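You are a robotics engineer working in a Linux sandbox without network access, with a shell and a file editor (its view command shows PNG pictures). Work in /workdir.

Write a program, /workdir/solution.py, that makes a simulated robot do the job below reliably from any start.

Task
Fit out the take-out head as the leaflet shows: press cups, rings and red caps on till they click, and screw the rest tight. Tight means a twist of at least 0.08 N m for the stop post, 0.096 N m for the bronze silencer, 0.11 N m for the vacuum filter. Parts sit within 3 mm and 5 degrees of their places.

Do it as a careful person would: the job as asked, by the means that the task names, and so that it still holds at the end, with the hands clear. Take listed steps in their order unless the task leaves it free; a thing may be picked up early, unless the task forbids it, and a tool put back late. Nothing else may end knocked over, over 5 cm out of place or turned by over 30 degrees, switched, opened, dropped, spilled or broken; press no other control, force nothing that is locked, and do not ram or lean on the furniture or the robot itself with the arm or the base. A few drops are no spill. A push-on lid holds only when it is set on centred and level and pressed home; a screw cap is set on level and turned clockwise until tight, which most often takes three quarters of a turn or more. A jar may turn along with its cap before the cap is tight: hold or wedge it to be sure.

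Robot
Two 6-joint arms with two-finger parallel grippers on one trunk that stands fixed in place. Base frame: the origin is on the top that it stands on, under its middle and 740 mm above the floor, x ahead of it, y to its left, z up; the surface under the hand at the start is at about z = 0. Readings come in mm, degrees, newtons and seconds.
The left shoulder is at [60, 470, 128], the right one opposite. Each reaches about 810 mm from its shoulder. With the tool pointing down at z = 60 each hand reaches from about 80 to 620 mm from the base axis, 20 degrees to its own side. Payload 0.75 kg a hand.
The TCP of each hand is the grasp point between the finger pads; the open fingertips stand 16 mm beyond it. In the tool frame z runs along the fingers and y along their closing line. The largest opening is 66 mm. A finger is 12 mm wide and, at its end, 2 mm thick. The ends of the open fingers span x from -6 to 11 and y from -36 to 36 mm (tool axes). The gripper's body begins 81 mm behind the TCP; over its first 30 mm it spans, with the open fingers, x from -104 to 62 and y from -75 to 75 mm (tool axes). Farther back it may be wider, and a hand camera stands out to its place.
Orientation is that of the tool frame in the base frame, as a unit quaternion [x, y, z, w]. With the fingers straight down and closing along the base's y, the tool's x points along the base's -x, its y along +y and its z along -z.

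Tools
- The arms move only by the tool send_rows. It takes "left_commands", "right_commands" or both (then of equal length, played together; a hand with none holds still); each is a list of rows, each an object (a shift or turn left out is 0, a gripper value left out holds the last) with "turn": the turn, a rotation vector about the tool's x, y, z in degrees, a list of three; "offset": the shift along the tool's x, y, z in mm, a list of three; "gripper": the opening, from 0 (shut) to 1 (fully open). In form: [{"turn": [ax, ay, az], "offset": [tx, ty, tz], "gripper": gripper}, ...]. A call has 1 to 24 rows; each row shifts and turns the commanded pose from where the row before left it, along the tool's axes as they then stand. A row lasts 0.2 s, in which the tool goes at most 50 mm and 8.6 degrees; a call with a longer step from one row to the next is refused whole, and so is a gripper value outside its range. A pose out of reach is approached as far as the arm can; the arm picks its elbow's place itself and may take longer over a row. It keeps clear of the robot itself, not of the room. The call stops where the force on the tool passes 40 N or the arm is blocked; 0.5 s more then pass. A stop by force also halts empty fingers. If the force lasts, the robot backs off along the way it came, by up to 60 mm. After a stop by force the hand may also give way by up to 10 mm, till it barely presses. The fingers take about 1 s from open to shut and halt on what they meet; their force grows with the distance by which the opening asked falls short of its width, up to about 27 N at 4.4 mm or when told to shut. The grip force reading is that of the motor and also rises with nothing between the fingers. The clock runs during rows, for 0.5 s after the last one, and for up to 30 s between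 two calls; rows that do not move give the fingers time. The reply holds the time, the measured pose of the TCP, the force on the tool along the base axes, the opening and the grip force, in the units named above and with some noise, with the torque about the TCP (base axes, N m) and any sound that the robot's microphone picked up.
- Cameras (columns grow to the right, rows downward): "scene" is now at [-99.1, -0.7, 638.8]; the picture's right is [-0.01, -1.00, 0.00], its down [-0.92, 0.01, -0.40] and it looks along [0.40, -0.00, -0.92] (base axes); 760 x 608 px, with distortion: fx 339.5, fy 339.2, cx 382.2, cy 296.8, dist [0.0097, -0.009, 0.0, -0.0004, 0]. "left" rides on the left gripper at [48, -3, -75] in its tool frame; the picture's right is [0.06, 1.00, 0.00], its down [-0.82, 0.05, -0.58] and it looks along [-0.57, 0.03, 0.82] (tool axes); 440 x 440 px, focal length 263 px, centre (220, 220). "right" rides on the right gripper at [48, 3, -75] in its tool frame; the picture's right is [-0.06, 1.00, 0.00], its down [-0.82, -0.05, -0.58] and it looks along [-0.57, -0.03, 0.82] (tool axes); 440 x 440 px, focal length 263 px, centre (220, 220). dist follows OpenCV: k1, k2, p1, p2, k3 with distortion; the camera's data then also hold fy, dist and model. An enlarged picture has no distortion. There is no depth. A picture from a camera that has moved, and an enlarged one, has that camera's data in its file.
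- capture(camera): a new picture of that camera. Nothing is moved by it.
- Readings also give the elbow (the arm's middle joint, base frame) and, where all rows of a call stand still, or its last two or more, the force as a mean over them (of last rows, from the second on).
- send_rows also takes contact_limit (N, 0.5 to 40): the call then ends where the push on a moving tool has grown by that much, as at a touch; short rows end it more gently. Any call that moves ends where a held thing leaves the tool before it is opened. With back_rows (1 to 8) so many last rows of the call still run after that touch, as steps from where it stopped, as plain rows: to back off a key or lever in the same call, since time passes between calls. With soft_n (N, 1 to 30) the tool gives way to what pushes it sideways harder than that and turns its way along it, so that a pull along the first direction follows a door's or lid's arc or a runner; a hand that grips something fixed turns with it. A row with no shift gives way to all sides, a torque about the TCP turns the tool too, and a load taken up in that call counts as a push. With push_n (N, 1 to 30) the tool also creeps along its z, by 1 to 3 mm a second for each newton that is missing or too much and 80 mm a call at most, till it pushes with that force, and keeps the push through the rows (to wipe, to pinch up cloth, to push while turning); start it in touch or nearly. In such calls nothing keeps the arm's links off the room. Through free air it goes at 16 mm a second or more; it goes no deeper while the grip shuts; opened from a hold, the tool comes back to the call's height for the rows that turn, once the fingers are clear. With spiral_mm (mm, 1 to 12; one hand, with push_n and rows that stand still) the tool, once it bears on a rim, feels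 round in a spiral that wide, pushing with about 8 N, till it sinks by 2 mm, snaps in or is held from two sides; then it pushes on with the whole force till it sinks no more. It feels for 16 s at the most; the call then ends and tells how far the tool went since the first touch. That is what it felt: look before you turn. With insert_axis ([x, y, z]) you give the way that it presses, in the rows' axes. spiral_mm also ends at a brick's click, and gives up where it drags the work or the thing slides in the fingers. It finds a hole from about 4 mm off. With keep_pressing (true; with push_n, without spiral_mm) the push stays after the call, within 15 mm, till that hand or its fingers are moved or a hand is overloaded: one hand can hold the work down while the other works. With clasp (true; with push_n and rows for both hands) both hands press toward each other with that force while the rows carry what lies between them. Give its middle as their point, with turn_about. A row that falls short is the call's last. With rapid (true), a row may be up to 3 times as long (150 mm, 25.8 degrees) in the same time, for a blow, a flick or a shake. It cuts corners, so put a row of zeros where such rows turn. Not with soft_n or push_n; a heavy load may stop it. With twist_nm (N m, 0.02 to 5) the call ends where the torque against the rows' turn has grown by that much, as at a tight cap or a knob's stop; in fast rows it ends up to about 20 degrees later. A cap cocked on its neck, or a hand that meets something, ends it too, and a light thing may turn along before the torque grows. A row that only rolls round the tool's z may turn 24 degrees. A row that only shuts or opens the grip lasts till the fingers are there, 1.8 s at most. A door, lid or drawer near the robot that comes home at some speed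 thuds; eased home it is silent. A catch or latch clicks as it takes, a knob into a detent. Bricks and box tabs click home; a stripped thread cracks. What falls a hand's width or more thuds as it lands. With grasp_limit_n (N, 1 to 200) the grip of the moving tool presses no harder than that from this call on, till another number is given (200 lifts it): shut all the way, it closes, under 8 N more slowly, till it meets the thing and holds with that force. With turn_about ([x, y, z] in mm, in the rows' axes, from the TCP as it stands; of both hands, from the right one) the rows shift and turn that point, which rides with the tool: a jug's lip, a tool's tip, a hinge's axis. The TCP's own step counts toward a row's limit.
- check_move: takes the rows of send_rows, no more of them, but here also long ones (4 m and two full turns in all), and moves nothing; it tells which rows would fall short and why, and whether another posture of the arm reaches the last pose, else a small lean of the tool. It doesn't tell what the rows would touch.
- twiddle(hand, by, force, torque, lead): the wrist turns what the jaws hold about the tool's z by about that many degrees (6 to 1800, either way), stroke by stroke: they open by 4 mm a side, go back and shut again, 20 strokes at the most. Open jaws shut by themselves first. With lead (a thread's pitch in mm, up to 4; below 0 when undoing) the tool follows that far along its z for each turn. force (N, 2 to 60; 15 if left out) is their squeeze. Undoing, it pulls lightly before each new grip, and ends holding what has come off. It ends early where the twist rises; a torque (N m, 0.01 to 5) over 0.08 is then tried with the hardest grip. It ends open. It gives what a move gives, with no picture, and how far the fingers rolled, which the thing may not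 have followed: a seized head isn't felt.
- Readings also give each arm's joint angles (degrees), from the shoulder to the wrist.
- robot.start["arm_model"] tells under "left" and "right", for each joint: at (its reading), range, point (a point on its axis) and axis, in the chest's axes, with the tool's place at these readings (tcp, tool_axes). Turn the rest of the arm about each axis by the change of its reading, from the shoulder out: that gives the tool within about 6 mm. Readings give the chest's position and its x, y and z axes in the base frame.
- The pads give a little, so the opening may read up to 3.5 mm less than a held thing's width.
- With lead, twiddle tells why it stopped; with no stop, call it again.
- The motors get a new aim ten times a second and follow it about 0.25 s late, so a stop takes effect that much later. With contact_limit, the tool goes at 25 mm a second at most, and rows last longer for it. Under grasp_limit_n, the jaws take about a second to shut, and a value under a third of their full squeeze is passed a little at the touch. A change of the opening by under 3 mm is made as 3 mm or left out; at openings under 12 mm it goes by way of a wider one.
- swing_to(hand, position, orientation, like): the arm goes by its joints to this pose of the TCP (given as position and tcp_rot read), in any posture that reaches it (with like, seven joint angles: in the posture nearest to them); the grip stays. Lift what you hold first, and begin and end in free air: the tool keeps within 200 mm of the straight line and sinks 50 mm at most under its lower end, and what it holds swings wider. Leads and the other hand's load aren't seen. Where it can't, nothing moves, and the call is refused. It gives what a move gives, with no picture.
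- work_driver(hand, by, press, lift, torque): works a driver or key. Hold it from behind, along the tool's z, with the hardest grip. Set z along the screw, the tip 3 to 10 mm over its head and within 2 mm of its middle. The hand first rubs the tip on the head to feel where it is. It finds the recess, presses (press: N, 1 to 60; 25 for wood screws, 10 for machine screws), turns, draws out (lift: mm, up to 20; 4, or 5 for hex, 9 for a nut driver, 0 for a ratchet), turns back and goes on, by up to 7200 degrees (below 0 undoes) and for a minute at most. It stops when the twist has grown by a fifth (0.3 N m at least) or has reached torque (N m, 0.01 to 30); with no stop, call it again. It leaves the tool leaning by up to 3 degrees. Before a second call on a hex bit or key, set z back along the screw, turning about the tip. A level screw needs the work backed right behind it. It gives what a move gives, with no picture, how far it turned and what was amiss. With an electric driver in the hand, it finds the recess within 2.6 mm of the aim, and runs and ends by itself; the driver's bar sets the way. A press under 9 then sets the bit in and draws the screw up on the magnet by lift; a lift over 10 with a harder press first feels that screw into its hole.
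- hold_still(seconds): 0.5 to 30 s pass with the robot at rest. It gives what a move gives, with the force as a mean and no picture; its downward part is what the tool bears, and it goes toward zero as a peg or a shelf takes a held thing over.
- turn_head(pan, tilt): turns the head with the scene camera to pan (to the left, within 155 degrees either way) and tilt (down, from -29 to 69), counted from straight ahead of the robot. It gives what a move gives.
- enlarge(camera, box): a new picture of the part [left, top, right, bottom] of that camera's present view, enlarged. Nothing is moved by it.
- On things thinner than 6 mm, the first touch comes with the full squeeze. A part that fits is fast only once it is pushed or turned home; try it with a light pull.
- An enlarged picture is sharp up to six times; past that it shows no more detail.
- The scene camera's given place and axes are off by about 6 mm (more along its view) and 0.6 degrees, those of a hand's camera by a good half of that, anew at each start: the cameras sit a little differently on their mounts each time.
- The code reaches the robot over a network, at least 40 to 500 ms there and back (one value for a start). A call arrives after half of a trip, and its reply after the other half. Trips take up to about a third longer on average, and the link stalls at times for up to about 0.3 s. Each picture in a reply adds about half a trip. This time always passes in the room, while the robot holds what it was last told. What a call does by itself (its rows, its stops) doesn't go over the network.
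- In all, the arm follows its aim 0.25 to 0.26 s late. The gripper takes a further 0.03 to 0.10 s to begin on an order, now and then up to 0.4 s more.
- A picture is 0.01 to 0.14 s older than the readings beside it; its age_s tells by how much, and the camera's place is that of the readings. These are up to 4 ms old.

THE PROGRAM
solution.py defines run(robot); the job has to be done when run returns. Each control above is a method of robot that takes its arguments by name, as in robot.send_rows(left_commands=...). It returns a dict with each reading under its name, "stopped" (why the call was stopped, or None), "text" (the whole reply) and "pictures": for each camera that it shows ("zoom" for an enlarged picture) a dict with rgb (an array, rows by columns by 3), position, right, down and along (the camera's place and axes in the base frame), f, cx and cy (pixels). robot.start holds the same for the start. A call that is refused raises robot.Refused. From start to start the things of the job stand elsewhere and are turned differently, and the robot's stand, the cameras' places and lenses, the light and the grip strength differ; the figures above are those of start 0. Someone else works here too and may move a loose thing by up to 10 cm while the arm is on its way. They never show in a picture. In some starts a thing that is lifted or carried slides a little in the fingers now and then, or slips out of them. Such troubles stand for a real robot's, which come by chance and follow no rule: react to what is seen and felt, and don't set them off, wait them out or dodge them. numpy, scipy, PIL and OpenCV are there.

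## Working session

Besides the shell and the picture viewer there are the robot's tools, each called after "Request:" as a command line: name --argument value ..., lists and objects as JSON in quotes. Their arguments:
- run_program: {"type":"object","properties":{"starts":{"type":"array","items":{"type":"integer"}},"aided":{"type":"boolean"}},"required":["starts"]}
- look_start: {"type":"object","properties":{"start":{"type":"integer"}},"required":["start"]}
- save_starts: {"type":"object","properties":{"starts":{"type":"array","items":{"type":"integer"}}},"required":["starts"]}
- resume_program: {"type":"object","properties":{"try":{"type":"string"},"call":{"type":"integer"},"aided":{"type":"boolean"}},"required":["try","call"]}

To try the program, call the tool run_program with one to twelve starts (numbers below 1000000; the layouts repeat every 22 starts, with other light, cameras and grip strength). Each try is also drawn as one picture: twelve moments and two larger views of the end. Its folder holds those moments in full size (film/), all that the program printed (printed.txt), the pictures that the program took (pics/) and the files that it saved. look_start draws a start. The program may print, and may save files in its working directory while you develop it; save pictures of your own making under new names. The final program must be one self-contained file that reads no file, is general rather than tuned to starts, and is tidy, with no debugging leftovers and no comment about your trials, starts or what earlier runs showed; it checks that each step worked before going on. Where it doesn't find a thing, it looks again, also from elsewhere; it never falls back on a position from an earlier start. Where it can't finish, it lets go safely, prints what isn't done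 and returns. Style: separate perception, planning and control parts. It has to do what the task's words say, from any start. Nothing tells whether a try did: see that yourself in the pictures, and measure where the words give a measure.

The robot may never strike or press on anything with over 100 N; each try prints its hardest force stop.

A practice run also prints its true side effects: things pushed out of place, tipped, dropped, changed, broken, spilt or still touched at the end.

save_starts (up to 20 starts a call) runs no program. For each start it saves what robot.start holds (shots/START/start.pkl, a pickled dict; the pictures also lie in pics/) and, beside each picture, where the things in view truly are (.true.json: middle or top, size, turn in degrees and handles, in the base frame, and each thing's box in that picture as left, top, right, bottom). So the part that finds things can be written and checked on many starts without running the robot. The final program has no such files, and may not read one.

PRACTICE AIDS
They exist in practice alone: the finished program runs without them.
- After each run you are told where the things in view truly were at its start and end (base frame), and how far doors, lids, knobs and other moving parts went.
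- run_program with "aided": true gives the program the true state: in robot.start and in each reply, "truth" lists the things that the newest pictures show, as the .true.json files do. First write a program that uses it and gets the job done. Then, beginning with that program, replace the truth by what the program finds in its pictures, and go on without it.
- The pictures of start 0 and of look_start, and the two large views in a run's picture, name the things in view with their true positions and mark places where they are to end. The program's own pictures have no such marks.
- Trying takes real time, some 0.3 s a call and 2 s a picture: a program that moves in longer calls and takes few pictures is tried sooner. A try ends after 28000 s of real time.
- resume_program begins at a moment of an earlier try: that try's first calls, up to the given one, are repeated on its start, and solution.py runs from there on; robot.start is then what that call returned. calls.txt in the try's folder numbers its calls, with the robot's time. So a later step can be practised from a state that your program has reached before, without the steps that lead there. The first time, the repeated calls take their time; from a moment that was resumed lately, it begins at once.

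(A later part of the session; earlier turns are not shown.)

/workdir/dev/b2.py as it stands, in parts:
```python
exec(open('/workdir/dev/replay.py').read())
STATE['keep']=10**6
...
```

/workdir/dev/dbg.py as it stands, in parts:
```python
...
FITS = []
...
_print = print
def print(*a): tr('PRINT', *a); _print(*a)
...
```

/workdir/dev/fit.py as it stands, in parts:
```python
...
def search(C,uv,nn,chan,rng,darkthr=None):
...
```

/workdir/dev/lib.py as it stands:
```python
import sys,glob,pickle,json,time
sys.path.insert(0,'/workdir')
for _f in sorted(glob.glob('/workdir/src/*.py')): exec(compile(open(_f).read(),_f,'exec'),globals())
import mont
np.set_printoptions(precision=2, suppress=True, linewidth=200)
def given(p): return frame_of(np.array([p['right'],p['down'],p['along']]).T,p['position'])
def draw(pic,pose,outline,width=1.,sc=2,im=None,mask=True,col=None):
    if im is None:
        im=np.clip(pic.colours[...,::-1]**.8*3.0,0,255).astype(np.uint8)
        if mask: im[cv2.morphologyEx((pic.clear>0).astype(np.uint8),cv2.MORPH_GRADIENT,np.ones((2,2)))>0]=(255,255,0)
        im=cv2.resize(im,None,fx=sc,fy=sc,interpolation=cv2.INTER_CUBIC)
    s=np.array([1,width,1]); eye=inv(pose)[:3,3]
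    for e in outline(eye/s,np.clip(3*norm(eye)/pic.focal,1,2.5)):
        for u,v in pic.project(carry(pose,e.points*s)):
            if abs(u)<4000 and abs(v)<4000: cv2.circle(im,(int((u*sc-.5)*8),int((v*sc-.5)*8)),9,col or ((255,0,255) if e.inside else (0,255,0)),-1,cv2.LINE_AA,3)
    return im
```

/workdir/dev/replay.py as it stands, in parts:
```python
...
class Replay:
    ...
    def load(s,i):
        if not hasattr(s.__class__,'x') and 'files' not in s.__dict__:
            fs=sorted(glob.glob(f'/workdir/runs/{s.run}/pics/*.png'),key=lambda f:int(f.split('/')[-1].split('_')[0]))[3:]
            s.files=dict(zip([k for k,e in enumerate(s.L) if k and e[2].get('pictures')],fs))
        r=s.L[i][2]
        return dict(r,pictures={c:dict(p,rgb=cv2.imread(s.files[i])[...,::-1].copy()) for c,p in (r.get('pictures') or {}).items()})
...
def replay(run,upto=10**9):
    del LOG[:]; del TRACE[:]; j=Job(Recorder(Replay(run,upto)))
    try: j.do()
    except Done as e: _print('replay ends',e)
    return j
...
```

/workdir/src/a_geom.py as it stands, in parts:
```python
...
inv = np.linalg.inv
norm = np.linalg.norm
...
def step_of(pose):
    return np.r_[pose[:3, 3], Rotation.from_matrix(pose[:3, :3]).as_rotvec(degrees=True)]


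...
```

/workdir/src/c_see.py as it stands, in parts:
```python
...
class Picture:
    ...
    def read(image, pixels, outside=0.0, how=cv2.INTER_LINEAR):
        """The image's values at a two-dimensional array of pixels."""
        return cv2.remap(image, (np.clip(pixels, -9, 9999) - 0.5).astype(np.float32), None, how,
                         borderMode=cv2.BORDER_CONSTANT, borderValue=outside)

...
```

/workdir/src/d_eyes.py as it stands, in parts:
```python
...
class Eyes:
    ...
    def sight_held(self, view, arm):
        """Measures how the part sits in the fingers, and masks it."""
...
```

```bash
cd /workdir && sed -n 61,200p runs/021_start9/trace.txt | grep -v "^      [a-z]* q" | cut -c1-200; python3 - <<'E'
import pickle
L=pickle.load(open('/workdir/runs/021_start9/log.pkl','rb'))
for t in L[0][2]['truth']: print(t['name'],t['centre'],t['yaw'])
E
```

```text
#51 fit =========== suction cup (-28, -102) t=82
#51 pick left cup q1.00 [236.3 106.6  12.5]
   #52 reachable (0.0, 0.0) clr 16.7 rank 0
   #52 plan_route n 16 clr 71 to [405. -64. 135.   0.   0.   0.]
   #54 settle miss [ 1.05 -1.29  2.91] drift [ 0.15 -0.71 -0.25 -0.33 -0.28  0.27]
PRINT the suction cup is not where it was; looking again
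   #58 plan_route n 16 clr 72 to [230.   0. 230.   0.   0.   0.]
   #62 sight_plate scene True sup 1.00 len 378 w 1.00 step [-0.   -0.02  0.27  0.14 -0.65  0.08] plate [148.36 -98.07  10.07] 
   #62 survey plate [148.36 -98.07  10.07] leaflet [ 368. -100.   20.]
      cup(LY 0.1) q0.93 [227.4  29.1  11.9]
#63 fit =========== suction cup (-28, -102) t=102
#63 pick left cup q1.00 [252.7 229.6  12.5]
   #64 reachable (-30.0, 0.0) clr 14.6 rank 0
   #64 plan_route n 12 clr 45 to [309. -51. 135. -30.   0.   0.]
   #66 settle miss [-0.53  0.83 -0.28] drift [ 0.04 -0.72 -0.18 -0.17 -0.13  0.24]
   #67 sight_around cup q1.00 [253.1 228.   14.5] moved [ 0.48 -1.51  1.99] n=14
   #72 settle miss [ 0.28  0.21 -1.73] drift [ 0.26 -0.91 -0.1  -0.31 -0.07  0.43]
   #73 sight_again cup q1.00 [253.8 228.9  14.6] sup 1.00 len 96 w 1.00 step [ 0.69  0.87  0.08 -0.08 -0.03  0.  ]
   #75 settle miss [ 0.18 -0.11  0.19] drift [ 0.17 -0.89 -0.18 -0.15  0.02  0.46]
   #76 sight_again cup q1.00 [253.8 228.7  14.7] sup 0.99 len 93 w 1.00 step [-0.03 -0.24  0.12 -0.04 -0.02 -0.  ]
   #78 pick w 11.4 held [ 0.01 -0.   20.22]
#79 set_down left [264.   0.   0.]
   #79 reachable (15.0, 0.0) clr 13.9 rank 0
   #79 plan_route n 9 clr 32 to [512. -67. 135.  15.   0.  -0.]
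   #81 settle miss [ 1.92  2.01 -3.09] drift [ 0.04 -0.6  -0.07 -0.55  0.09  0.32]
   #82 sight_held foot [-0.68  0.8  21.63] pivot -1.3 sup 0.77 len 76 w 0.68 step [ 0.7   0.8  -1.41  0.89  1.28 -0.  ]
   #85 settle miss [ 1.13 -0.58  0.31] drift [ 0.13 -0.85 -0.08 -0.43 -0.17  0.4 ]
   #86 bear {'sink': 2.5} [ 1.07 -0.39  2.13] F [1.5, -3.0, 5.1] w 11.7
   #87 bear {'sink': 2.5} [ 0.99 -0.39  0.12] F [0.5, -4.9, 9.9] w 11.7
   #88 bear {'sink': 2.1} [ 0.99 -0.39  0.02] F [1.1, -4.8, 12.0] w 11.7
#92 pick right cup q1.00 [264.    0.   12.5]
   #92 plan_route n 20 clr 75 to [230.   0. 230.   0.   0.   0.]
   #94 reachable (60.0, 0.0) clr 16.8 rank 0
   #94 plan_route n 20 clr 69 to [513.  67. 135.  60.   0.   0.]
   #98 settle miss [-0.72  0.07  0.73] drift [ 0.09 -0.   -0.25 -0.77  0.08  0.04]
   #99 sight_around cup q1.00 [263.8  -0.3  13.8] moved [-0.25 -0.32  1.28] n=14
   #104 settle miss [ 0.13  0.49 -0.07] drift [-0.02 -0.02 -0.52 -0.61  0.17  0.09]
   #105 sight_again cup q1.00 [263.9  -0.3  12. ] sup 1.00 len 83 w 1.00 step [ 0.12  0.03 -1.73  0.03  0.04  0.  ]
   #109 settle miss [-0.09  0.47  1.38] drift [-0.04 -0.12 -0.1  -0.72 -0.09  0.05]
   #110 sight_again cup q1.00 [263.8  -0.4  12.3] sup 1.00 len 83 w 1.00 step [-0.02 -0.06  0.29  0.01 -0.04  0.  ]
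   #112 pick w 11.7 held [ 0.42  0.   20.23]
   #113 reachable (0.0, 0.0) clr 4.2 rank 0
   #114 plan_route n 9 clr 65 to [278.  74. 135.   0.   0.   0.]
   #116 settle miss [ 0.16 -0.82  0.59] drift [-0.1  -0.21 -0.13 -0.73  0.18  0.3 ]
   #118 sight_held foot [ 0.66 -0.09 20.68] pivot 0.1 sup 0.94 len 88 w 0.68 step [-0.24 -0.09 -0.46  1.99 -0.1  -0.  ]
   #118 sight_plate right True sup 0.95 len 93 w 1.00 step [-0.03  0.2   0.28  0.07  0.07 -0.05] plate [148.35 -98.02  10.02] [ 0.19  0.3  -0.14 -1.72 -0.15  1.21]
   #129 settle miss [ 0.07 -0.2  -0.89] drift [ 0.02 -0.5   0.08 -0.85 -0.06  0.41]
   #130 sight_held foot [ 0.62 -0.12 20.76] pivot -0.0 sup 0.87 len 81 w 0.68 step [ 0.04 -0.03 -0.08 -0.13  0.14 -0.  ]
   #131 bear {'sink': 2.5} [-0.01 -0.37 10.83] F [0.3, 4.1, 17.3] w 11.7
   #132 bear {'sink': 2.5} [ 0.08  0.03 10.63] F [-1.5, 1.3, 17.8] w 11.7
   #133 bear {'sink': 1.0, 'force': 2.0} [ 0.07  0.33 10.43] F [0.8, 2.3, 16.4] w 11.7
   #134 bear {'sink': 1.0, 'force': 4.0} [ 0.37  0.26 10.06] F [3.2, -2.6, 12.5] w 11.7
   #135 bear {'sink': 1.0, 'force': 6.0} [0.97 0.07 8.77] F [1.0, 1.1, 14.2] w 11.7
   #136 bear {'sink': 1.0, 'force': 8.0} [1.06 0.06 8.66] F [-0.7, -3.2, 18.6] w 11.7
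   #137 bear {'sink': 1.0, 'force': 10.0} [ 1.44 -0.16  4.74] F [2.5, 6.4, 10.7] w 15.6
   #138 bear {'sink': 1.0, 'force': 12.0} [ 1.4  -0.77 -0.27] F [2.3, 6.3, 19.1] w 17.4
      >> #139 ['heard: snap']
   #139 bear {'sink': 1.0, 'force': 14.0} [ 1.56 -0.35 -2.06] F [0.5, 1.1, 23.1] w 17.4
   #144 sight_plate right True sup 0.97 len 213 w 1.00 step [ 2.85 -1.78  0.3  -0.05  0.09  1.4 ] plate [151.49 -99.2   11.44] [ 0.21  0.29 -0.09 -1.74 -0.19  1.22]
   #144 sight_fitted gap 0.4171004896640227 sup 1.00 len 83 w 1.00 step [-0.05 -0.06  0.42  0.17 -0.11 -0.  ]
#145 fit =========== suction cup (-28, -34) t=238
#145 pick left cup q1.00 [327.9 248.7  14.2]
   #146 plan_route n 13 clr 60 to [230.   0. 230.   0.   0.   0.]
   #148 reachable (15.0, 0.0) clr 16.3 rank 0
   #148 plan_route n 10 clr 16 to [348. -40. 135.  15.   0.  -0.]
   #150 settle miss [-0.61 -1.91 -0.12] drift [ 0.13 -0.6  -0.39  0.18  0.08  0.19]
   #151 sight_around cup q0.97 [328.4 248.1  14.3] moved [ 0.48 -0.68  0.11] n=13
   #158 settle miss [-0.42  0.33  0.01] drift [ 0.11 -0.69 -0.42  0.09  0.02 -0.02]
   #159 sight_again cup q0.97 [327.9 249.   15.4] sup 0.99 len 94 w 1.00 step [-0.49  0.89  1.13 -0.1  -0.2  -0.  ]
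      >> #160 ['stopped in row 1 (left hand): the force on the tool passed its limit at 40 N (the readings are from after the stop); the commanded pose is now the mea']
   #161 pick w 11.7 held [ 0.82  0.   18.86]
#162 set_down left [264.   0.   0.]
   #162 reachable (15.0, 0.0) clr 13.4 rank 0
   #162 plan_route n 17 clr 39 to [513. -67. 135.  15.   0.  -0.]
   #164 settle miss [2.18 0.46 2.82] drift [-0.01 -0.38  0.11 -0.61 -0.16  0.27]
   #165 sight_held foot [ 0.4   0.76 19.52] pivot 0.3 sup 0.85 len 82 w 0.68 step [ 0.43  0.76 -0.66  0.76 -0.29 -0.  ]
   #168 settle miss [-0.21  0.18 -0.2 ] drift [-0.02 -0.36 -0.33 -0.58  0.07  0.27]
   #169 bear {'sink': 2.5} [0.68 1.08 1.02] F [-4.1, 8.5, 3.0] w 11.7
   #170 bear {'sink': 2.5} [0.78 1.08 1.02] F [-4.0, 8.4, 6.0] w 11.7
#174 pick right cup q1.00 [264.    0.   12.5]
   #174 plan_route n 20 clr 77 to [230.   0. 230.   0.   0.   0.]
   #176 reachable (45.0, 0.0) clr 12.4 rank 0
   #176 plan_route n 20 clr 55 to [513.  67. 135.  45.   0.   0.]
   #180 settle miss [-1.04  0.52  2.21] drift [ 0.33  0.15  0.24 -0.05 -0.19  0.19]
   #181 sight_around cup q0.98 [263.9   1.6  13.7] moved [-0.14  1.62  1.21] n=13
   #188 settle miss [ 2.08 -0.75  0.19] drift [ 0.15 -0.15  0.37 -0.2  -0.22 -0.04]
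   #189 sight_again cup q0.98 [263.8   2.   12.1] sup 0.99 len 91 w 1.00 step [-0.02  0.35 -1.62  0.04 -0.05  0.  ]
   #197 settle miss [0.38 0.49 0.49] drift [ 0.29  0.16 -0.26 -0.13 -0.09  0.19]
   #198 sight_again cup q0.98 [264.    2.   12.1] sup 1.00 len 90 w 1.00 step [ 0.18  0.07  0.02 -0.02 -0.04  0.  ]
   #200 pick w 11.7 held [ 0.31  0.   20.69]
   #201 reachable (0.0, 0.0) clr 4.7 rank 0
   #202 plan_route n 7 clr 50 to [340.  78. 135.   0.   0.   0.]
   #204 settle miss [-0.41 -1.13 -0.93] drift [ 0.29 -0.05  0.2  -0.06 -0.46  0.15]
   #206 sight_held foot [ 0.58 -0.26 22.21] pivot -1.2 sup 0.82 len 79 w 0.67 step [-0.27 -0.26 -1.52  1.43  1.18 -0.  ]
   #206 sight_plate right True sup 0.94 len 167 w 1.00 step [-0.27 -0.26 -0.36 -0.05  0.12 -0.05] plate [151.43 -99.27  11.4 ] [ 0.22  0.24 -0.09 -1.76 -0.21  1.23]
   #215 settle miss [-0.02  0.14 -0.21] drift [ 0.15 -0.01  0.07 -0.25 -0.34  0.22]
   #216 sight_held foot [ 0.58 -0.25 22.43] pivot -1.7 sup 0.79 len 77 w 0.68 step [ 0.    0.   -0.22  0.14  0.52 -0.  ]
   #217 bear {'sink': 2.5} [1.16 0.06 9.4 ] F [1.6, 2.7, 6.6] w 11.7
   #218 bear {'sink': 2.5} [1.54 0.07 8.31] F [1.6, 1.3, 7.5] w 11.7
   #219 bear {'sink': 2.5} [1.53 0.17 8.01] F [1.9, 4.5, 11.0] w 11.7
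   #220 bear {'sink': 1.0, 'force': 2.0} [ 1.33 -0.32  7.02] F [1.3, 3.0, 7.6] w 14.0
   #221 bear {'sink': 1.0, 'force': 4.0} [ 1.2  -0.42  3.02] F [2.0, 3.4, 7.3] w 17.7
   #222 bear {'sink': 1.0, 'force': 6.0} [ 1.46 -0.62 -0.58] F [-0.3, 1.2, 13.2] w 17.7
      >> #223 ['heard: snap']
   #223 bear {'sink': 1.0, 'force': 8.0} [ 1.62  0.07 -1.88] F [1.4, 4.1, 18.5] w 17.7
   #228 sight_plate right True sup 0.95 len 296 w 1.00 step [-0.03  0.04  0.16 -0.04  0.    0.  ] plate [151.38 -99.12  11.4 ] [ 0.22  0.25 -0.09 -1.76 -0.24  1.23]
   #228 sight_fitted gap 0.40928388634972634 sup 1.00 len 83 w 1.00 step [-0.02 -0.04  0.41  0.26 -0.23 -0.  ]
#229 fit =========== suction cup (-28, 34) t=384
#229 pick left cup q1.00 [189.9 350.3  12.7]
   #230 plan_route n 16 clr 59 to [230.   0. 230.   0.   0.   0.]
   #232 reachable (0.0, 0.0) clr 13.4 rank 0
   #232 plan_route n 7 clr 75 to [178. -43. 135.   0.   0.  -0.]
   #234 settle miss [-2.15 -1.6  -0.78] drift [ 0.53 -0.75  0.1  -0.28 -0.44  0.86]
   #235 sight_around cup q0.98 [191.3 348.2  13.1] moved [ 1.34 -2.1   0.45] n=12
   #238 settle miss [ 0.47  0.12 -0.84] drift [ 0.02 -0.54 -0.35 -0.06  0.1   0.3 ]
   #239 sight_again cup q0.98 [190.9 349.1  14.7] sup 1.00 len 93 w 1.00 step [-0.29  0.87  1.56 -0.14 -0.21  0.  ]
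      >> #240 ['stopped in row 1 (left hand): the force on the tool passed its limit at 40 N (the readings are from after the stop); the commanded pose is now the mea']
   #241 pick w 11.2 held [ 2.25  0.   17.62]
#242 set_down left [264.   0.   0.]
   #242 reachable (15.0, 0.0) clr 10.9 rank 0
   #242 plan_route n 14 clr 36 to [514. -66. 135.  15.   0.  -0.]
   #244 settle miss [ 2.41  0.19 -0.35] drift [-0.11  0.29 -0.45 -0.38  0.29  0.06]
   #245 sight_held foot [ 1.41  0.42 18.26] pivot 0.0 sup 0.77 len 74 w 0.68 step [ 0.83  0.42 -0.63 -0.83 -0.04  0.  ]
   #246 settle miss [-0.58  0.13 -0.94] drift [-0.07  0.52 -0.67 -0.36  0.62  0.12]
   #247 bear {'sink': 2.5} [-0.05 -1.25  2.29] F [0.9, -3.1, 4.0] w 10.7
   #248 bear {'sink': 2.5} [ 0.27 -0.66  1.09] F [-1.8, 3.5, 4.1] w 10.7
take-out head plate [148.0, -97.0, 25.0] -80.0
suction cup [186.0, 351.0, 13.0] -104.0
centring ring [179.0, -302.0, 18.0] -85.0
suction cup [324.0, 252.0, 13.0] -56.0
centring ring [144.0, -365.0, 18.0] -104.0
suction cup [250.0, 231.0, 13.0] -78.0
centring ring [253.0, -293.0, 18.0] -85.0
suction cup [234.0, 108.0, 13.0] -80.0
centring ring [280.0, -366.0, 18.0] -85.0
blanking cap [234.0, 194.0, 10.0] -75.0
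stop post [154.0, 100.0, 21.0] -82.0
blanking cap [69.0, 77.0, 10.0] -56.0
stop post [132.0, 184.0, 21.0] -82.0
bronze silencer [-7.0, -267.0, 19.0] -110.0
vacuum filter [151.0, 290.0, 20.0] -113.0
insulating tape [580.0, -570.0, 10.0] -90.0
```

```bash
cd /workdir && cat > dev/c1.py <<'E'
import sys
exec(open('/workdir/dev/replay.py').read())
STATE['keep']=12
j=replay('021_start16',410)
ims=[]
for i,pics,outline,p,f in FITS[-3:]:
    _print(i,f.support,f.length,step_of(inv(p)@f.pose))
    ims.append(draw(pics[-1],f.pose,outline,sc=1))
cv2.imwrite('v/a.png',np.hstack([cv2.resize(i,(600,600)) for i in ims]))
E
python3 dev/c1.py
```

```text
the centring ring does not show in the fingers; looking again
replay ends (411, 'send_rows')
400 0.9852941176470589 134.0 [ 0.13  0.04 -0.28  0.41 -1.61  0.  ]
400 0.9024390243902439 169.65296194472327 [ 0.11 -0.5  -0.32 -0.12  0.19  0.17]
410 0.4383561643835616 64.0 [-2.23 -0.03 -1.5   0.15  6.75 -0.  ]
```

View /workdir/v/a.png

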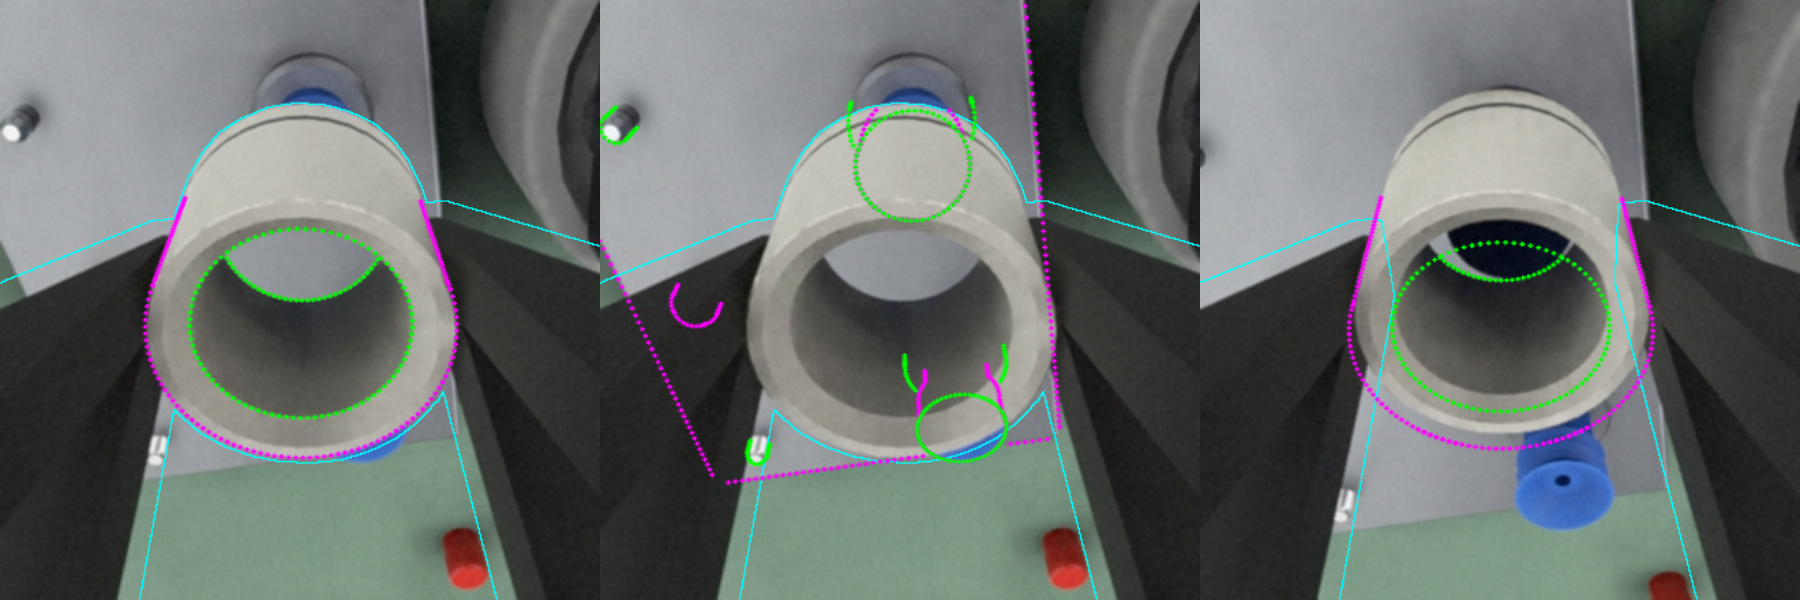

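```bash
cd /workdir && python3 - <<'E'
import pickle,numpy as np
L=pickle.load(open('/workdir/runs/021_start16/log.pkl','rb'))
for i in range(398,412):
    n,kw,r=L[i]
    if 'right_position' in r: print(i,n,len(kw.get('right_commands',[])),r['right_position'],r['right_force'],r['right_grip_width'],[(t['centre'],t['tilt']) for t in r.get('truth',[]) if t['name']=='centring ring' and t['centre'][2]>55])
L=pickle.load(open('/workdir/runs/021_start9/log.pkl','rb'))
for i in list(range(51,63))+list(range(156,162)):
    n,kw,r=L[i]
    print(i,n,len(kw.get('left_commands',[])),r.get('left_position'),r.get('left_force'),r.get('left_grip_width'),[(t['centre'],t['tilt']) for t in r.get('truth',[]) if t['name']=='suction cup'])
E
```

```text
398 send_rows 8 [104.4, -14.7, 118.0] [-0.3, 2.1, 3.7] 36.6 [([96.0, -7.0, 106.0], 1)]
401 send_rows 9 [104.0, -17.2, 93.8] [1.1, 2.7, 5.0] 36.6 [([96.0, -9.0, 81.0], 0)]
402 send_rows 5 [102.7, -15.4, 110.0] [1.1, 1.3, -8.1] 36.6 [([94.0, -7.0, 97.0], 1)]
403 send_rows 8 [103.6, -16.6, 97.5] [-0.7, -0.9, 2.9] 36.6 [([95.0, -8.0, 85.0], 1)]
404 send_rows 4 [104.0, -16.0, 109.5] [0.8, 5.8, -3.6] 36.6 [([96.0, -8.0, 97.0], 1)]
405 send_rows 8 [102.2, -16.2, 97.0] [-0.9, 1.0, 4.7] 36.6 [([94.0, -8.0, 84.0], 1)]
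406 send_rows 4 [104.0, -15.8, 107.2] [0.3, 1.1, -7.1] 36.6 [([96.0, -8.0, 95.0], 0)]
407 send_rows 8 [103.6, -16.7, 97.5] [-0.9, 2.3, 4.0] 36.6 [([95.0, -8.0, 80.0], 2)]
408 send_rows 4 [104.6, -16.0, 107.4] [0.7, 0.7, -6.6] 36.6 [([97.0, -8.0, 90.0], 2)]
409 send_rows 8 [103.7, -16.2, 96.4] [-0.5, 1.2, 4.7] 36.6 [([96.0, -8.0, 79.0], 2)]
411 send_rows 0 [103.8, -16.4, 96.0] [-1.2, 1.2, 5.1] 36.6 [([96.0, -8.0, 78.0], 2)]
51 send_rows 1 [283.4, 474.0, 233.5] [3.0, -2.1, 1.8] 35.9 [([186.0, 351.0, 13.0], 0), ([324.0, 252.0, 13.0], 0), ([250.0, 231.0, 13.0], 0), ([234.0, 108.0, 13.0], 0)]
52 check_move 5 None None None [([186.0, 351.0, 13.0], 0), ([324.0, 252.0, 13.0], 0), ([250.0, 231.0, 13.0], 0), ([234.0, 108.0, 13.0], 0)]
53 send_rows 17 [238.4, 113.6, 133.1] [-4.8, 10.1, -2.7] 35.9 [([186.0, 351.0, 13.0], 0), ([324.0, 252.0, 13.0], 0), ([250.0, 231.0, 13.0], 0), ([234.0, 108.0, 13.0], 0)]
54 send_rows 9 [241.2, 112.1, 80.4] [0.3, -2.5, 5.1] 35.9 [([186.0, 351.0, 13.0], 0), ([324.0, 252.0, 13.0], 0), ([250.0, 231.0, 13.0], 0), ([228.0, 43.0, 10.0], 85)]
55 capture 0 None None None [([186.0, 351.0, 13.0], 0), ([324.0, 252.0, 13.0], 0), ([250.0, 231.0, 13.0], 0), ([228.0, 42.0, 10.0], 85)]
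56 send_rows 1 [241.2, 112.4, 80.0] [-0.1, -2.0, 4.3] 35.9 [([186.0, 351.0, 13.0], 0), ([324.0, 252.0, 13.0], 0), ([250.0, 231.0, 13.0], 0), ([227.0, 31.0, 10.0], 85)]
57 send_rows 0 [241.2, 112.5, 79.9] [0.5, -1.9, 4.4] 35.9 [([186.0, 351.0, 13.0], 0), ([324.0, 252.0, 13.0], 0), ([250.0, 231.0, 13.0], 0), ([227.0, 31.0, 10.0], 85)]
58 send_rows 9 [241.9, 113.7, 134.0] [-0.2, 0.4, -6.8] 35.9 [([186.0, 351.0, 13.0], 0), ([324.0, 252.0, 13.0], 0), ([250.0, 231.0, 13.0], 0), ([227.0, 31.0, 10.0], 85)]
59 send_rows 17 [282.4, 476.0, 227.4] [0.2, -0.4, -7.0] 35.9 [([186.0, 351.0, 13.0], 0), ([324.0, 252.0, 13.0], 0), ([250.0, 231.0, 13.0], 0), ([227.0, 31.0, 10.0], 85)]
60 enlarge 0 None None None [([186.0, 351.0, 13.0], 0), ([324.0, 252.0, 13.0], 0), ([250.0, 231.0, 13.0], 0), ([227.0, 31.0, 10.0], 85)]
61 enlarge 0 None None None [([186.0, 351.0, 13.0], 0), ([324.0, 252.0, 13.0], 0), ([250.0, 231.0, 13.0], 0), ([227.0, 31.0, 10.0], 85)]
62 enlarge 0 None None None [([186.0, 351.0, 13.0], 0), ([324.0, 252.0, 13.0], 0), ([250.0, 231.0, 13.0], 0), ([227.0, 31.0, 10.0], 85)]
156 send_rows 8 [328.1, 256.6, 19.9] [1.9, -2.5, 5.9] 35.6 [([186.0, 351.0, 13.0], 0), ([324.0, 252.0, 13.0], 0), ([144.0, -204.0, 52.0], 0), ([227.0, 31.0, 10.0], 85)]
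157 send_rows 6 [329.5, 256.4, 39.9] [-0.3, 0.8, -8.0] 35.6 [([186.0, 351.0, 13.0], 0), ([324.0, 252.0, 13.0], 0), ([144.0, -204.0, 52.0], 0), ([227.0, 31.0, 10.0], 85)]
158 send_rows 8 [328.0, 256.0, 19.9] [2.7, -0.5, 5.4] 35.6 [([186.0, 351.0, 13.0], 0), ([324.0, 252.0, 13.0], 0), ([144.0, -204.0, 52.0], 0), ([227.0, 31.0, 10.0], 85)]
159 enlarge 0 None None None [([186.0, 351.0, 13.0], 0), ([324.0, 252.0, 13.0], 0), ([144.0, -204.0, 52.0], 0), ([227.0, 31.0, 10.0], 85)]
160 send_rows 1 [327.6, 256.2, 19.4] [-1.4, 1.8, 0.5] 11.7 [([186.0, 351.0, 13.0], 0), ([324.0, 252.0, 13.0], 1), ([144.0, -204.0, 52.0], 0), ([227.0, 31.0, 10.0], 85)]
161 send_rows 11 [330.1, 257.7, 136.6] [-0.7, 0.2, -6.6] 11.7 [([186.0, 351.0, 13.0], 0), ([326.0, 254.0, 130.0], 1), ([144.0, -204.0, 52.0], 0), ([227.0, 31.0, 10.0], 85)]
```

```bash
cd /workdir && grep -c "passed its limit" runs/021_*/trace.txt; grep -B3 "passed its limit" runs/021_*/trace.txt | grep -v start9 | cut -c1-170 | head -40; python3 - <<'E'
import pickle
L=pickle.load(open('/workdir/runs/021_start9/log.pkl','rb'))
print(L[160][1]); print(L[160][2]['text'][:1500])
E
```

```text
runs/021_start0/trace.txt:1
runs/021_start10/trace.txt:0
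runs/021_start12/trace.txt:0
runs/021_start13/trace.txt:0
runs/021_start14/trace.txt:0
runs/021_start16/trace.txt:0
runs/021_start19/trace.txt:0
runs/021_start20/trace.txt:0
runs/021_start3/trace.txt:0
runs/021_start4/trace.txt:0
runs/021_start8/trace.txt:0
runs/021_start9/trace.txt:2
runs/021_start0/trace.txt-   #116 bear {'sink': 1.0, 'force': 18.0} [0.42 0.22 9.83] F [-0.5, -1.8, 34.5] w 11.2
runs/021_start0/trace.txt-   #117 bear {'sink': 1.0, 'force': 20.0} [-0.08 -0.48  6.45] F [-0.5, 1.3, 34.4] w 10.8
runs/021_start0/trace.txt-   #118 bear {'sink': 1.0, 'force': 22.0} [-1.74 -1.42 -1.72] F [-0.6, 6.1, 29.2] w 12.6
runs/021_start0/trace.txt:      >> #119 ['stopped in row 2 (right hand): the force on the tool passed its limit at 57 N (the readings are from after the stop); the comman
--
--
{'left_commands': [{'gripper': 0.0}]}
t: 267.9
left_position: [327.6, 256.2, 19.4]
left_tcp_rot: [0.201, 0.979, 0.026, -0.005]
left_force: [-1.4, 1.8, 0.5]
left_mean force: [0.1, 0.64, 5.25]
left_ft_torque: [-0.29, -0.23, -0.06]
left_grip_width: 11.7
left_grip_force: 33.2
left_joint angles: [40.0, 11.4, 0.0, 118.2, -2.9, 52.3, 18.7]
left_elbow: [149.9, 394.1, 409.8]
right_position: [288.2, -461.2, 235.5]
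right_tcp_rot: [-0.016, 1.0, 0.024, 0.007]
right_force: [-2.9, 0.2, -3.6]
right_mean force: [3.22, 0.21, -0.14]
right_ft_torque: [0.0, -0.15, -0.03]
right_grip_width: 31.7
right_grip_force: 0.1
right_joint angles: [-0.3, -25.2, 0.0, 113.3, 2.8, 91.2, -2.0]
right_elbow: [-14.1, -470.0, 425.1]
left joints allow a turn about the tool's z of: [190.0, -150.0]
chest position: [0.1, -0.1, 128.2]
chest axes: [[1.0, 0.0, 0.0], [0.0, 1.0, 0.0], [0.0, 0.0, 1.0]]
head pan, tilt: [3.1, 61.6]
stops so far: 1, the hardest at 40 N
stopped in row 1 (left hand): the force on the tool passed its limit at 40 N (the readings are from after the stop); the commanded pose is now the measured one
```

```bash
cd /workdir && for r in 10 12 3; do echo == $r; grep -E "fit ====|sight_around|PRINT|pick (left|right)" runs/021_start$r/trace.txt | cut -c1-120 | head -32 | tail -24; done
```

```text
== 10
#144 pick right cup q1.00 [264.    0.   12.5]
   #149 sight_around cup q0.98 [266.6   2.8  13.4] moved [2.57 2.76 0.92] n=13
#188 fit =========== suction cup (-28, 34) t=280
#188 pick left cup q0.97 [291.  260.7  12.3]
   #194 sight_around cup q1.00 [292.8 261.5  13.1] moved [1.73 0.87 0.76] n=12
#233 fit =========== suction cup (-28, 102) t=348
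#233 pick left cup q1.00 [191.  314.7  14. ]
   #238 sight_around cup q0.98 [191.2 315.3  13.7] moved [ 0.16  0.64 -0.32] n=11
#275 fit =========== centring ring (-28, -102) t=402
#275 pick right ring q1.00 [ 229.8 -241.7   18. ]
   #281 sight_around ring q1.00 [ 230.7 -241.1   19.1] moved [0.95 0.56 1.11] n=10
#320 fit =========== centring ring (-28, -34) t=460
#320 pick right ring q1.00 [ 166.3 -255.6   18. ]
   #325 sight_around ring q1.00 [ 166.5 -255.5   19. ] moved [0.21 0.04 0.98] n=9
#374 fit =========== centring ring (-28, 34) t=526
#374 pick right ring q1.00 [  57.1 -272.3   18. ]
   #379 sight_around ring q1.00 [  59.1 -271.9   18.8] moved [2.   0.42 0.78] n=8
#418 fit =========== centring ring (-28, 102) t=577
PRINT no loose centring ring is to be seen; looking again
#425 fit =========== centring ring (-28, 102) t=585
#425 pick right ring q1.00 [ 301.9 -268.8   18.1]
   #429 sight_around ring q1.00 [ 303.3 -268.    18.7] moved [1.4  0.83 0.67] n=7
#487 fit =========== blanking cap (36, -22) t=668
#487 pick left cap q1.00 [236.7 140.6   9.8]
== 12
#135 pick right cup q1.00 [228.    0.   12.5]
   #140 sight_around cup q1.00 [231.1   0.6  13.4] moved [3.12 0.62 0.86] n=13
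#183 fit =========== suction cup (-28, 34) t=363
#183 pick left cup q1.00 [266.5 285.7  12.9]
   #189 sight_around cup q0.96 [266.6 285.6  13.2] moved [ 0.07 -0.09  0.29] n=12
#206 pick right cup q1.00 [228.    0.   12.5]
   #211 sight_around cup q1.00 [231.6   1.3  13.5] moved [3.65 1.31 1.  ] n=12
#255 fit =========== suction cup (-28, 102) t=504
#255 pick left cup q1.00 [377.1 304.1  12.8]
   #261 sight_around cup q1.00 [377.  303.9  13. ] moved [-0.05 -0.18  0.27] n=11
#297 fit =========== centring ring (-28, -102) t=586
#297 pick right ring q1.00 [ 180.6 -283.8   18. ]
   #303 sight_around ring q1.00 [ 179.8 -283.6   18.6] moved [-0.8   0.12  0.64] n=10
#338 fit =========== centring ring (-28, -34) t=657
#338 pick right ring q1.00 [  89.7 -286.3   18.1]
   #343 sight_around ring q1.00 [  88.8 -286.3   18.3] moved [-0.89  0.05  0.15] n=9
#384 fit =========== centring ring (-28, 34) t=736
#384 pick right ring q1.00 [ 280.5 -298.8   18. ]
   #389 sight_around ring q1.00 [ 279.7 -298.4   18.5] moved [-0.85  0.44  0.52] n=8
#431 fit =========== centring ring (-28, 102) t=819
PRINT no loose centring ring is to be seen; looking again
#438 fit =========== centring ring (-28, 102) t=830
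#438 pick right ring q1.00 [ 191.  -365.3   18. ]
   #442 sight_around ring q1.00 [ 191.3 -364.9   18.2] moved [0.24 0.42 0.15] n=7
== 3
#122 fit =========== suction cup (-28, -34) t=224
#122 pick left cup q1.00 [266.5 267.9  12.5]
   #128 sight_around cup q1.00 [266.6 267.2  13.6] moved [ 0.18 -0.69  1.03] n=13
#143 pick right cup q1.00 [252.    0.   12.5]
   #148 sight_around cup q0.95 [253.2   1.   13.1] moved [1.24 1.05 0.64] n=13
#172 fit =========== suction cup (-28, 34) t=312
#172 pick left cup q1.00 [317.8 280.1  12.4]
   #178 sight_around cup q1.00 [317.9 279.5  13. ] moved [ 0.06 -0.62  0.69] n=12
#233 fit =========== suction cup (-28, 102) t=422
#233 pick left cup q1.00 [233.3 369.2  12.3]
   #238 sight_around cup q0.98 [232.7 369.1  13.3] moved [-0.57 -0.04  1.06] n=11
#288 fit =========== centring ring (-28, -102) t=522
#288 pick right ring q1.00 [ 230.3 -275.8   17.9]
   #294 sight_around ring q1.00 [ 230.  -277.9   18. ] moved [-0.31 -2.07  0.12] n=10
#341 fit =========== centring ring (-28, -34) t=610
#341 pick right ring q1.00 [  77.5 -342.9   17.9]
   #346 sight_around ring q1.00 [  78.  -341.9   19.5] moved [0.5  1.   1.53] n=9
#387 fit =========== centring ring (-28, 34) t=681
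#387 pick right ring q1.00 [ 293.  -375.7   18.2]
   #392 sight_around ring q1.00 [ 291.1 -380.3   17.5] moved [-1.88 -4.56 -0.67] n=8
#435 fit =========== centring ring (-28, 102) t=757
PRINT no loose centring ring is to be seen; looking again
#442 fit =========== centring ring (-28, 102) t=767
#442 pick right ring q1.00 [ 161.6 -288.7   17.8]
```

```bash
cd /workdir && cat > dev/c1.py <<'E'
import sys
exec(open('/workdir/dev/replay.py').read())
STATE['keep']=12
j=replay('021_start9',118)
ims=[]
for i,pics,outline,p,f in FITS[-1:]:
    _print(i,f.support,f.length,step_of(inv(p)@f.pose))
    ims+=[draw(q,f.pose,outline,sc=2) for q in pics]
cv2.imwrite('v/a.png',np.hstack([cv2.resize(i,(750,750)) for i in ims]))
E
python3 dev/c1.py; cat dev/b9.py; python3 dev/b9.py 021_start9 2>&1 | tail -20
```

```text
the suction cup is not where it was; looking again
replay ends (119, 'send_rows')
118 0.9452054794520548 92.50905768379626 [-0.03  0.2   0.28  0.07  0.07 -0.05]
import glob,re,sys,pickle,numpy as np
for f in sorted(glob.glob(f'runs/{sys.argv[1]}*/trace.txt')):
    L=pickle.load(open(f.replace('trace.txt','log.pkl'),'rb'))
    for blk in re.split(r'\n(?=#\d+ fit ==)',open(f).read())[1:]:
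        kind=re.search(r'=+ (\w+ \w+)',blk).group(1)
        if len(sys.argv)>2 and sys.argv[2] not in kind: continue
        seg=blk[blk.rfind(' pick w '):]
        if 'sight_fitted' not in seg: continue
        a,w=re.findall(r'#(\d+) sight_held.*? w (\S+)',seg)[-1]; b=int(re.findall(r'#(\d+) sight_fitted',seg)[0]); a=int(a)
        side=re.findall(r'pick (left|right)',blk)[-1]; tcp=np.array(L[a-1][2][side+'_position'])
        def get(i,n): return min([t for t in L[i][2]['truth'] if t['name']==n],key=lambda t:np.linalg.norm(np.array(t['centre'])[:2]-tcp[:2]))
        try: A,B=get(a,kind),get(b-1,kind); pa,pb=get(a,'take-out head plate'),get(b-1,'take-out head plate')
        except ValueError: continue
        m=re.findall(r'settle miss \[(.*?)\]',seg)[-1]
        print(f.split('/')[1][9:],side[0],kind.split()[1],'w',w,'off',(np.array(A['centre'])-B['centre']).astype(int),'tilt',A['tilt'],'foot',A['foot_top_z'][0],'plate',(np.array(pb['centre'])-pa['centre']).astype(int)[:2],'miss',np.array(m.split(),float).round(1),end='\n')
9 r cup w 0.68 off [-7  1 11] tilt 2 foot 50.0 plate [ 3 -1] miss [ 0.1 -0.2 -0.9]
9 r cup w 0.68 off [-2  0 13] tilt 1 foot 52.0 plate [0 0] miss [-0.   0.1 -0.2]
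9 r cup w 0.68 off [-2  1 13] tilt 1 foot 52.0 plate [0 0] miss [-0.8  0.6  0.4]
9 r ring w 1.00 off [-1  1 33] tilt 1 foot 65.0 plate [0 0] miss [0.2 0.2 0.1]
9 r ring w 1.00 off [-2  0 34] tilt 1 foot 65.0 plate [0 0] miss [-0.  -0.  -0.2]
9 r ring w 1.00 off [-2  0 34] tilt 0 foot 65.0 plate [0 0] miss [-0.3  0.1  0.2]
9 r ring w 1.00 off [-2 -1 34] tilt 0 foot 66.0 plate [0 0] miss [0.3 0.1 1.2]
9 r cap w 1.00 off [-3  0 13] tilt 0 foot 45.0 plate [0 0] miss [-0.1  0.2  0.2]
9 r cap w 1.00 off [-2  1 14] tilt 0 foot 46.0 plate [0 0] miss [0.8 1.  0.5]
9 r silencer w 1.00 off [-1  0 10] tilt 0 foot 42.0 plate [ 0 -1] miss [0.4 0.2 0.3]
9 l filter w 1.00 off [-3  0 11] tilt 0 foot 43.0 plate [ 2 -2] miss [-0.6 -0.1  0.6]
9 r post w 1.00 off [-1 -1 10] tilt 0 foot 42.0 plate [-1 -1] miss [ 0.1 -0.3 -0.2]
9 l post w 1.00 off [-2  0 11] tilt 1 foot 42.0 plate [1 0] miss [-0.1 -0.   0.2]
```

View /workdir/v/a.png

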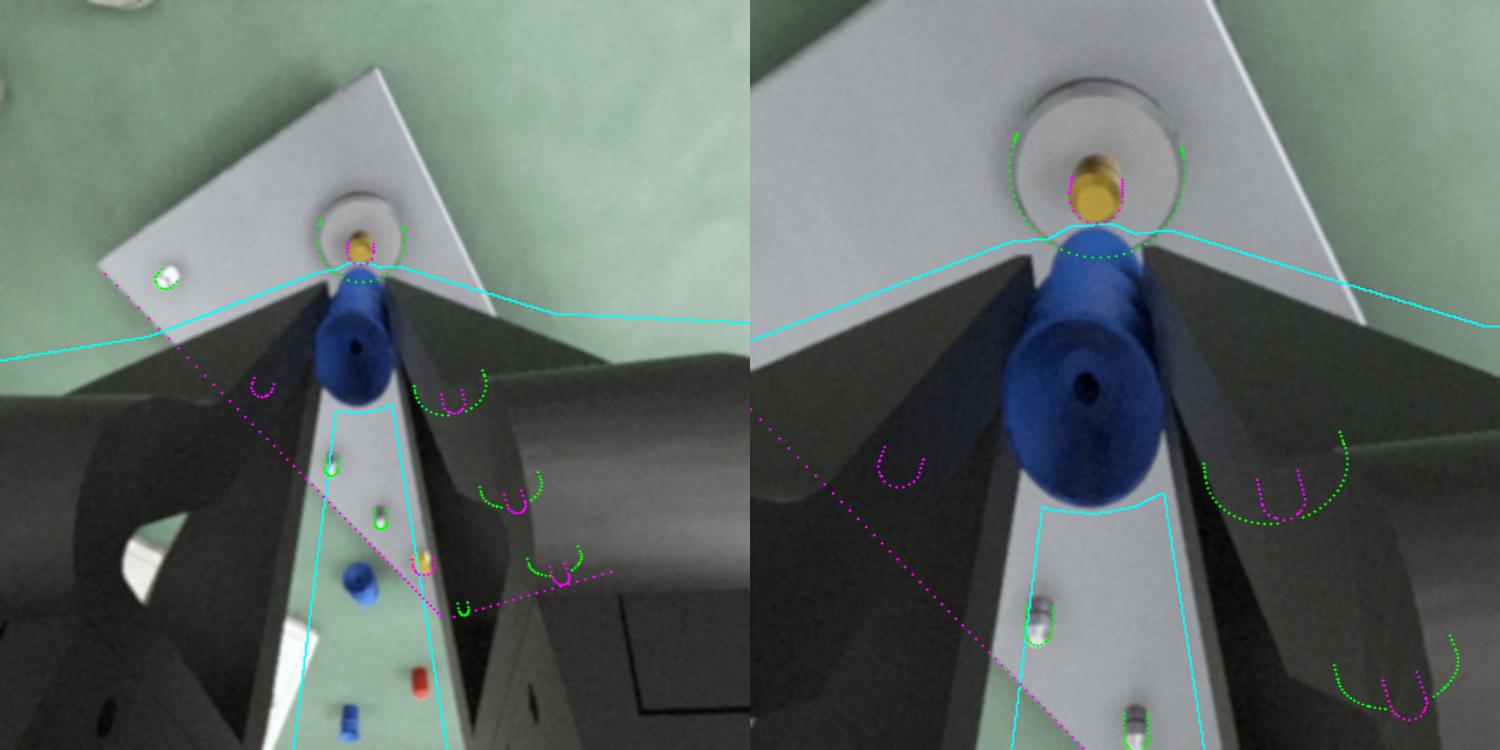

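```bash
cd /workdir && cat > dev/c2.py <<'E'
import glob,re,sys,pickle,numpy as np
from scipy.spatial.transform import Rotation as R
np.set_printoptions(precision=1,suppress=True,linewidth=200)
rows=[]
for f in sorted(glob.glob(f'runs/{sys.argv[1]}*/trace.txt')):
    L=pickle.load(open(f.replace('trace.txt','log.pkl'),'rb'))
    for blk in re.split(r'\n(?=#\d+ fit ==)',open(f).read())[1:]:
        kind=re.search(r'=+ (\w+ \w+)',blk).group(1)
        seg=blk[blk.rfind(' pick w '):]
        if 'sight_fitted' not in seg: continue
        a,w=re.findall(r'#(\d+) sight_held.*? w (\S+)',seg)[-1]; b=int(re.findall(r'#(\d+) sight_fitted',seg)[0]); a=int(a)
        side=re.findall(r'pick (left|right)',blk)[-1]; tcp=np.array(L[a-1][2][side+'_position']); Rm=R.from_quat(L[a-1][2][side+'_tcp_rot']).as_matrix()
        def get(i,n): return min([t for t in L[i][2]['truth'] if t['name']==n],key=lambda t:np.linalg.norm(np.array(t['centre'])[:2]-tcp[:2]))
        try: A,B=get(a,kind),get(b-1,kind); pa,pb=get(a,'take-out head plate'),get(b-1,'take-out head plate')
        except ValueError: continue
        m=np.array(re.findall(r'settle miss \[(.*?)\]',seg)[-1].split(),float)
        off=np.array(A['centre'])-B['centre']-m*[1,1,0]; moved=np.abs(np.array(pb['centre'])-pa['centre']).max()>1 or abs(pa['yaw']-pb['yaw'])>1
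        sh=np.array([60,470 if side=='left' else -470]); u=(tcp[:2]-sh)/np.linalg.norm(tcp[:2]-sh)
        rows.append((f.split('/')[1][9:],side[0],kind.split()[1],moved,*(Rm.T@(off*[1,1,0]))[:2],*off[:2],off[:2]@u,np.cross(np.r_[u,0],off)[2],off[2],A['tilt'],float(w)))
for key in (0,2):
  for k in sorted({(r[key],r[1]) for r in rows}):
    s=np.array([r[4:] for r in rows if (r[key],r[1])==k and not r[3]])
    if len(s): print(k,len(s),'moved',sum(r[3] for r in rows if (r[key],r[1])==k),'tool',s[:,:2].mean(0),s[:,:2].std(0),'base',s[:,2:4].mean(0),'rad/tan',s[:,4:6].mean(0),s[:,4:6].std(0),'dz',s[:,6].mean().round(1),'tilt',s[:,7].mean().round(1))
E
python3 dev/c2.py 021
```

```text
('0', 'l') 8 moved 0 tool [-0.4  0.3] [0.9 0.5] base [-0.1 -0.3] rad/tan [ 0.2 -0.1] [1.  0.5] dz 14.6 tilt 0.0
('0', 'r') 4 moved 2 tool [-0.3 -1.6] [0.1 0.5] base [1.7 0.1] rad/tan [ 0.3 -1.6] [0.1 0.5] dz 27.0 tilt 0.5
('10', 'l') 3 moved 1 tool [1.2 0.2] [0.5 0.4] base [-0.1  1.2] rad/tan [-1.2  0.2] [0.5 0.4] dz 11.0 tilt 0.7
('10', 'r') 8 moved 0 tool [0.8 0.6] [0.5 0.6] base [-0.7 -0.8] rad/tan [-1.   0.3] [0.4 0.6] dz 22.4 tilt 0.1
('12', 'l') 3 moved 1 tool [1.  1.6] [0.5 0.8] base [-0.3  0.8] rad/tan [-0.9 -0.1] [0.5 1.7] dz 11.7 tilt 0.7
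('12', 'r') 10 moved 0 tool [0.3 1. ] [0.8 0.2] base [-1.2 -0.4] rad/tan [-0.7  0.9] [0.5 0.3] dz 20.2 tilt 0.5
('16', 'l') 2 moved 0 tool [-1.   0.2] [0. 0.] base [ 0.3 -1. ] rad/tan [1.  0.2] [0. 0.] dz 12.0 tilt 1.0
('16', 'r') 4 moved 0 tool [ 1.3 -0.8] [0.4 0.4] base [ 0.8 -1.3] rad/tan [-1.2 -0.9] [0.4 0.5] dz 22.2 tilt 0.2
('19', 'l') 10 moved 0 tool [-0.3 -0.5] [0.5 0.4] base [-0.3 -0.3] rad/tan [ 0.2 -0.4] [0.6 0.5] dz 15.9 tilt 0.3
('19', 'r') 4 moved 0 tool [ 0.8 -0.5] [1.1 0.8] base [ 1.1 -0.1] rad/tan [ 0.1 -1.1] [1.  0.6] dz 21.0 tilt 0.2
('20', 'l') 7 moved 1 tool [0.6 0.3] [0.6 0.8] base [0.2 0.3] rad/tan [-0.3  0.2] [0.7 1. ] dz 15.1 tilt 0.4
('20', 'r') 6 moved 0 tool [0.1 0.6] [0.6 0.6] base [-0.9 -0.1] rad/tan [-0.3  0.8] [0.3 0.5] dz 21.3 tilt 0.3
('3', 'l') 4 moved 1 tool [-0.8  0.4] [0.8 0.4] base [ 0.4 -0.7] rad/tan [0.8 0.3] [0.7 0.5] dz 11.5 tilt 0.0
('3', 'r') 9 moved 0 tool [-0.8 -1.1] [0.7 0.6] base [0.5 0.5] rad/tan [ 0.4 -0.3] [0.4 1.5] dz 20.3 tilt 0.6
('8', 'l') 8 moved 0 tool [-0.5 -0.1] [0.4 0.5] base [ 0.1 -0.5] rad/tan [ 0.5 -0.1] [0.4 0.5] dz 17.8 tilt 0.0
('8', 'r') 2 moved 0 tool [ 0.4 -0.8] [0.7 0.1] base [ 0.7 -0.6] rad/tan [-0.4 -0.8] [0.7 0.1] dz 33.0 tilt 0.0
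('9', 'l') 1 moved 1 tool [1.7 0.9] [0. 0.] base [-1.9  0.1] rad/tan [-0.5 -1.8] [0. 0.] dz 11.0 tilt 1.0
('9', 'r') 10 moved 1 tool [-0.1  1.7] [0.8 0.8] base [-1.9 -0.1] rad/tan [-0.6  1.8] [0.5 0.6] dz 20.8 tilt 0.4
('cap', 'l') 11 moved 0 tool [ 0.3 -0. ] [0.6 0.7] base [-0.1  0.3] rad/tan [-0.3 -0. ] [0.7 0.7] dz 13.2 tilt 0.1
('cap', 'r') 5 moved 0 tool [0.5 1.1] [0.7 1.5] base [-1.2 -0.2] rad/tan [-0.6  1.1] [0.7 1.6] dz 13.0 tilt 0.2
('cup', 'l') 21 moved 0 tool [-0.3  0.2] [0.8 0.5] base [ 0.2 -0.3] rad/tan [0.3 0.2] [0.8 0.5] dz 12.0 tilt 0.3
('cup', 'r') 13 moved 1 tool [0.3 0.4] [0.6 0.9] base [-0.4 -0.2] rad/tan [-0.3  0.3] [0.6 0.9] dz 11.5 tilt 0.6
('filter', 'l') 2 moved 5 tool [-0.2  0.6] [0.1 0.6] base [-0.4  0.5] rad/tan [-0.6 -0.2] [0.5 0.5] dz 8.0 tilt 0.0
('post', 'l') 6 moved 0 tool [0.9 0.6] [0.9 1.1] base [-1.1 -0. ] rad/tan [-0.2 -1.1] [0.9 0.9] dz 10.2 tilt 0.7
('post', 'r') 5 moved 1 tool [-0.6 -0.1] [1.6 0.8] base [-0.6  0.3] rad/tan [-0.2  0.5] [1.1 1.5] dz 9.6 tilt 0.6
('ring', 'l') 6 moved 0 tool [-0.5 -0. ] [0.7 0.8] base [ 0.1 -0.5] rad/tan [0.5 0. ] [0.8 0.8] dz 33.0 tilt 0.2
('ring', 'r') 28 moved 0 tool [0.4 0. ] [0.7 1.3] base [-0.1 -0.4] rad/tan [-0.4  0. ] [0.7 1.3] dz 33.2 tilt 0.2
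('silencer', 'r') 6 moved 1 tool [-0.7  0.3] [0.6 1. ] base [-0.7 -0.3] rad/tan [-0.6  0.5] [0.8 0.9] dz 8.8 tilt 0.5
```

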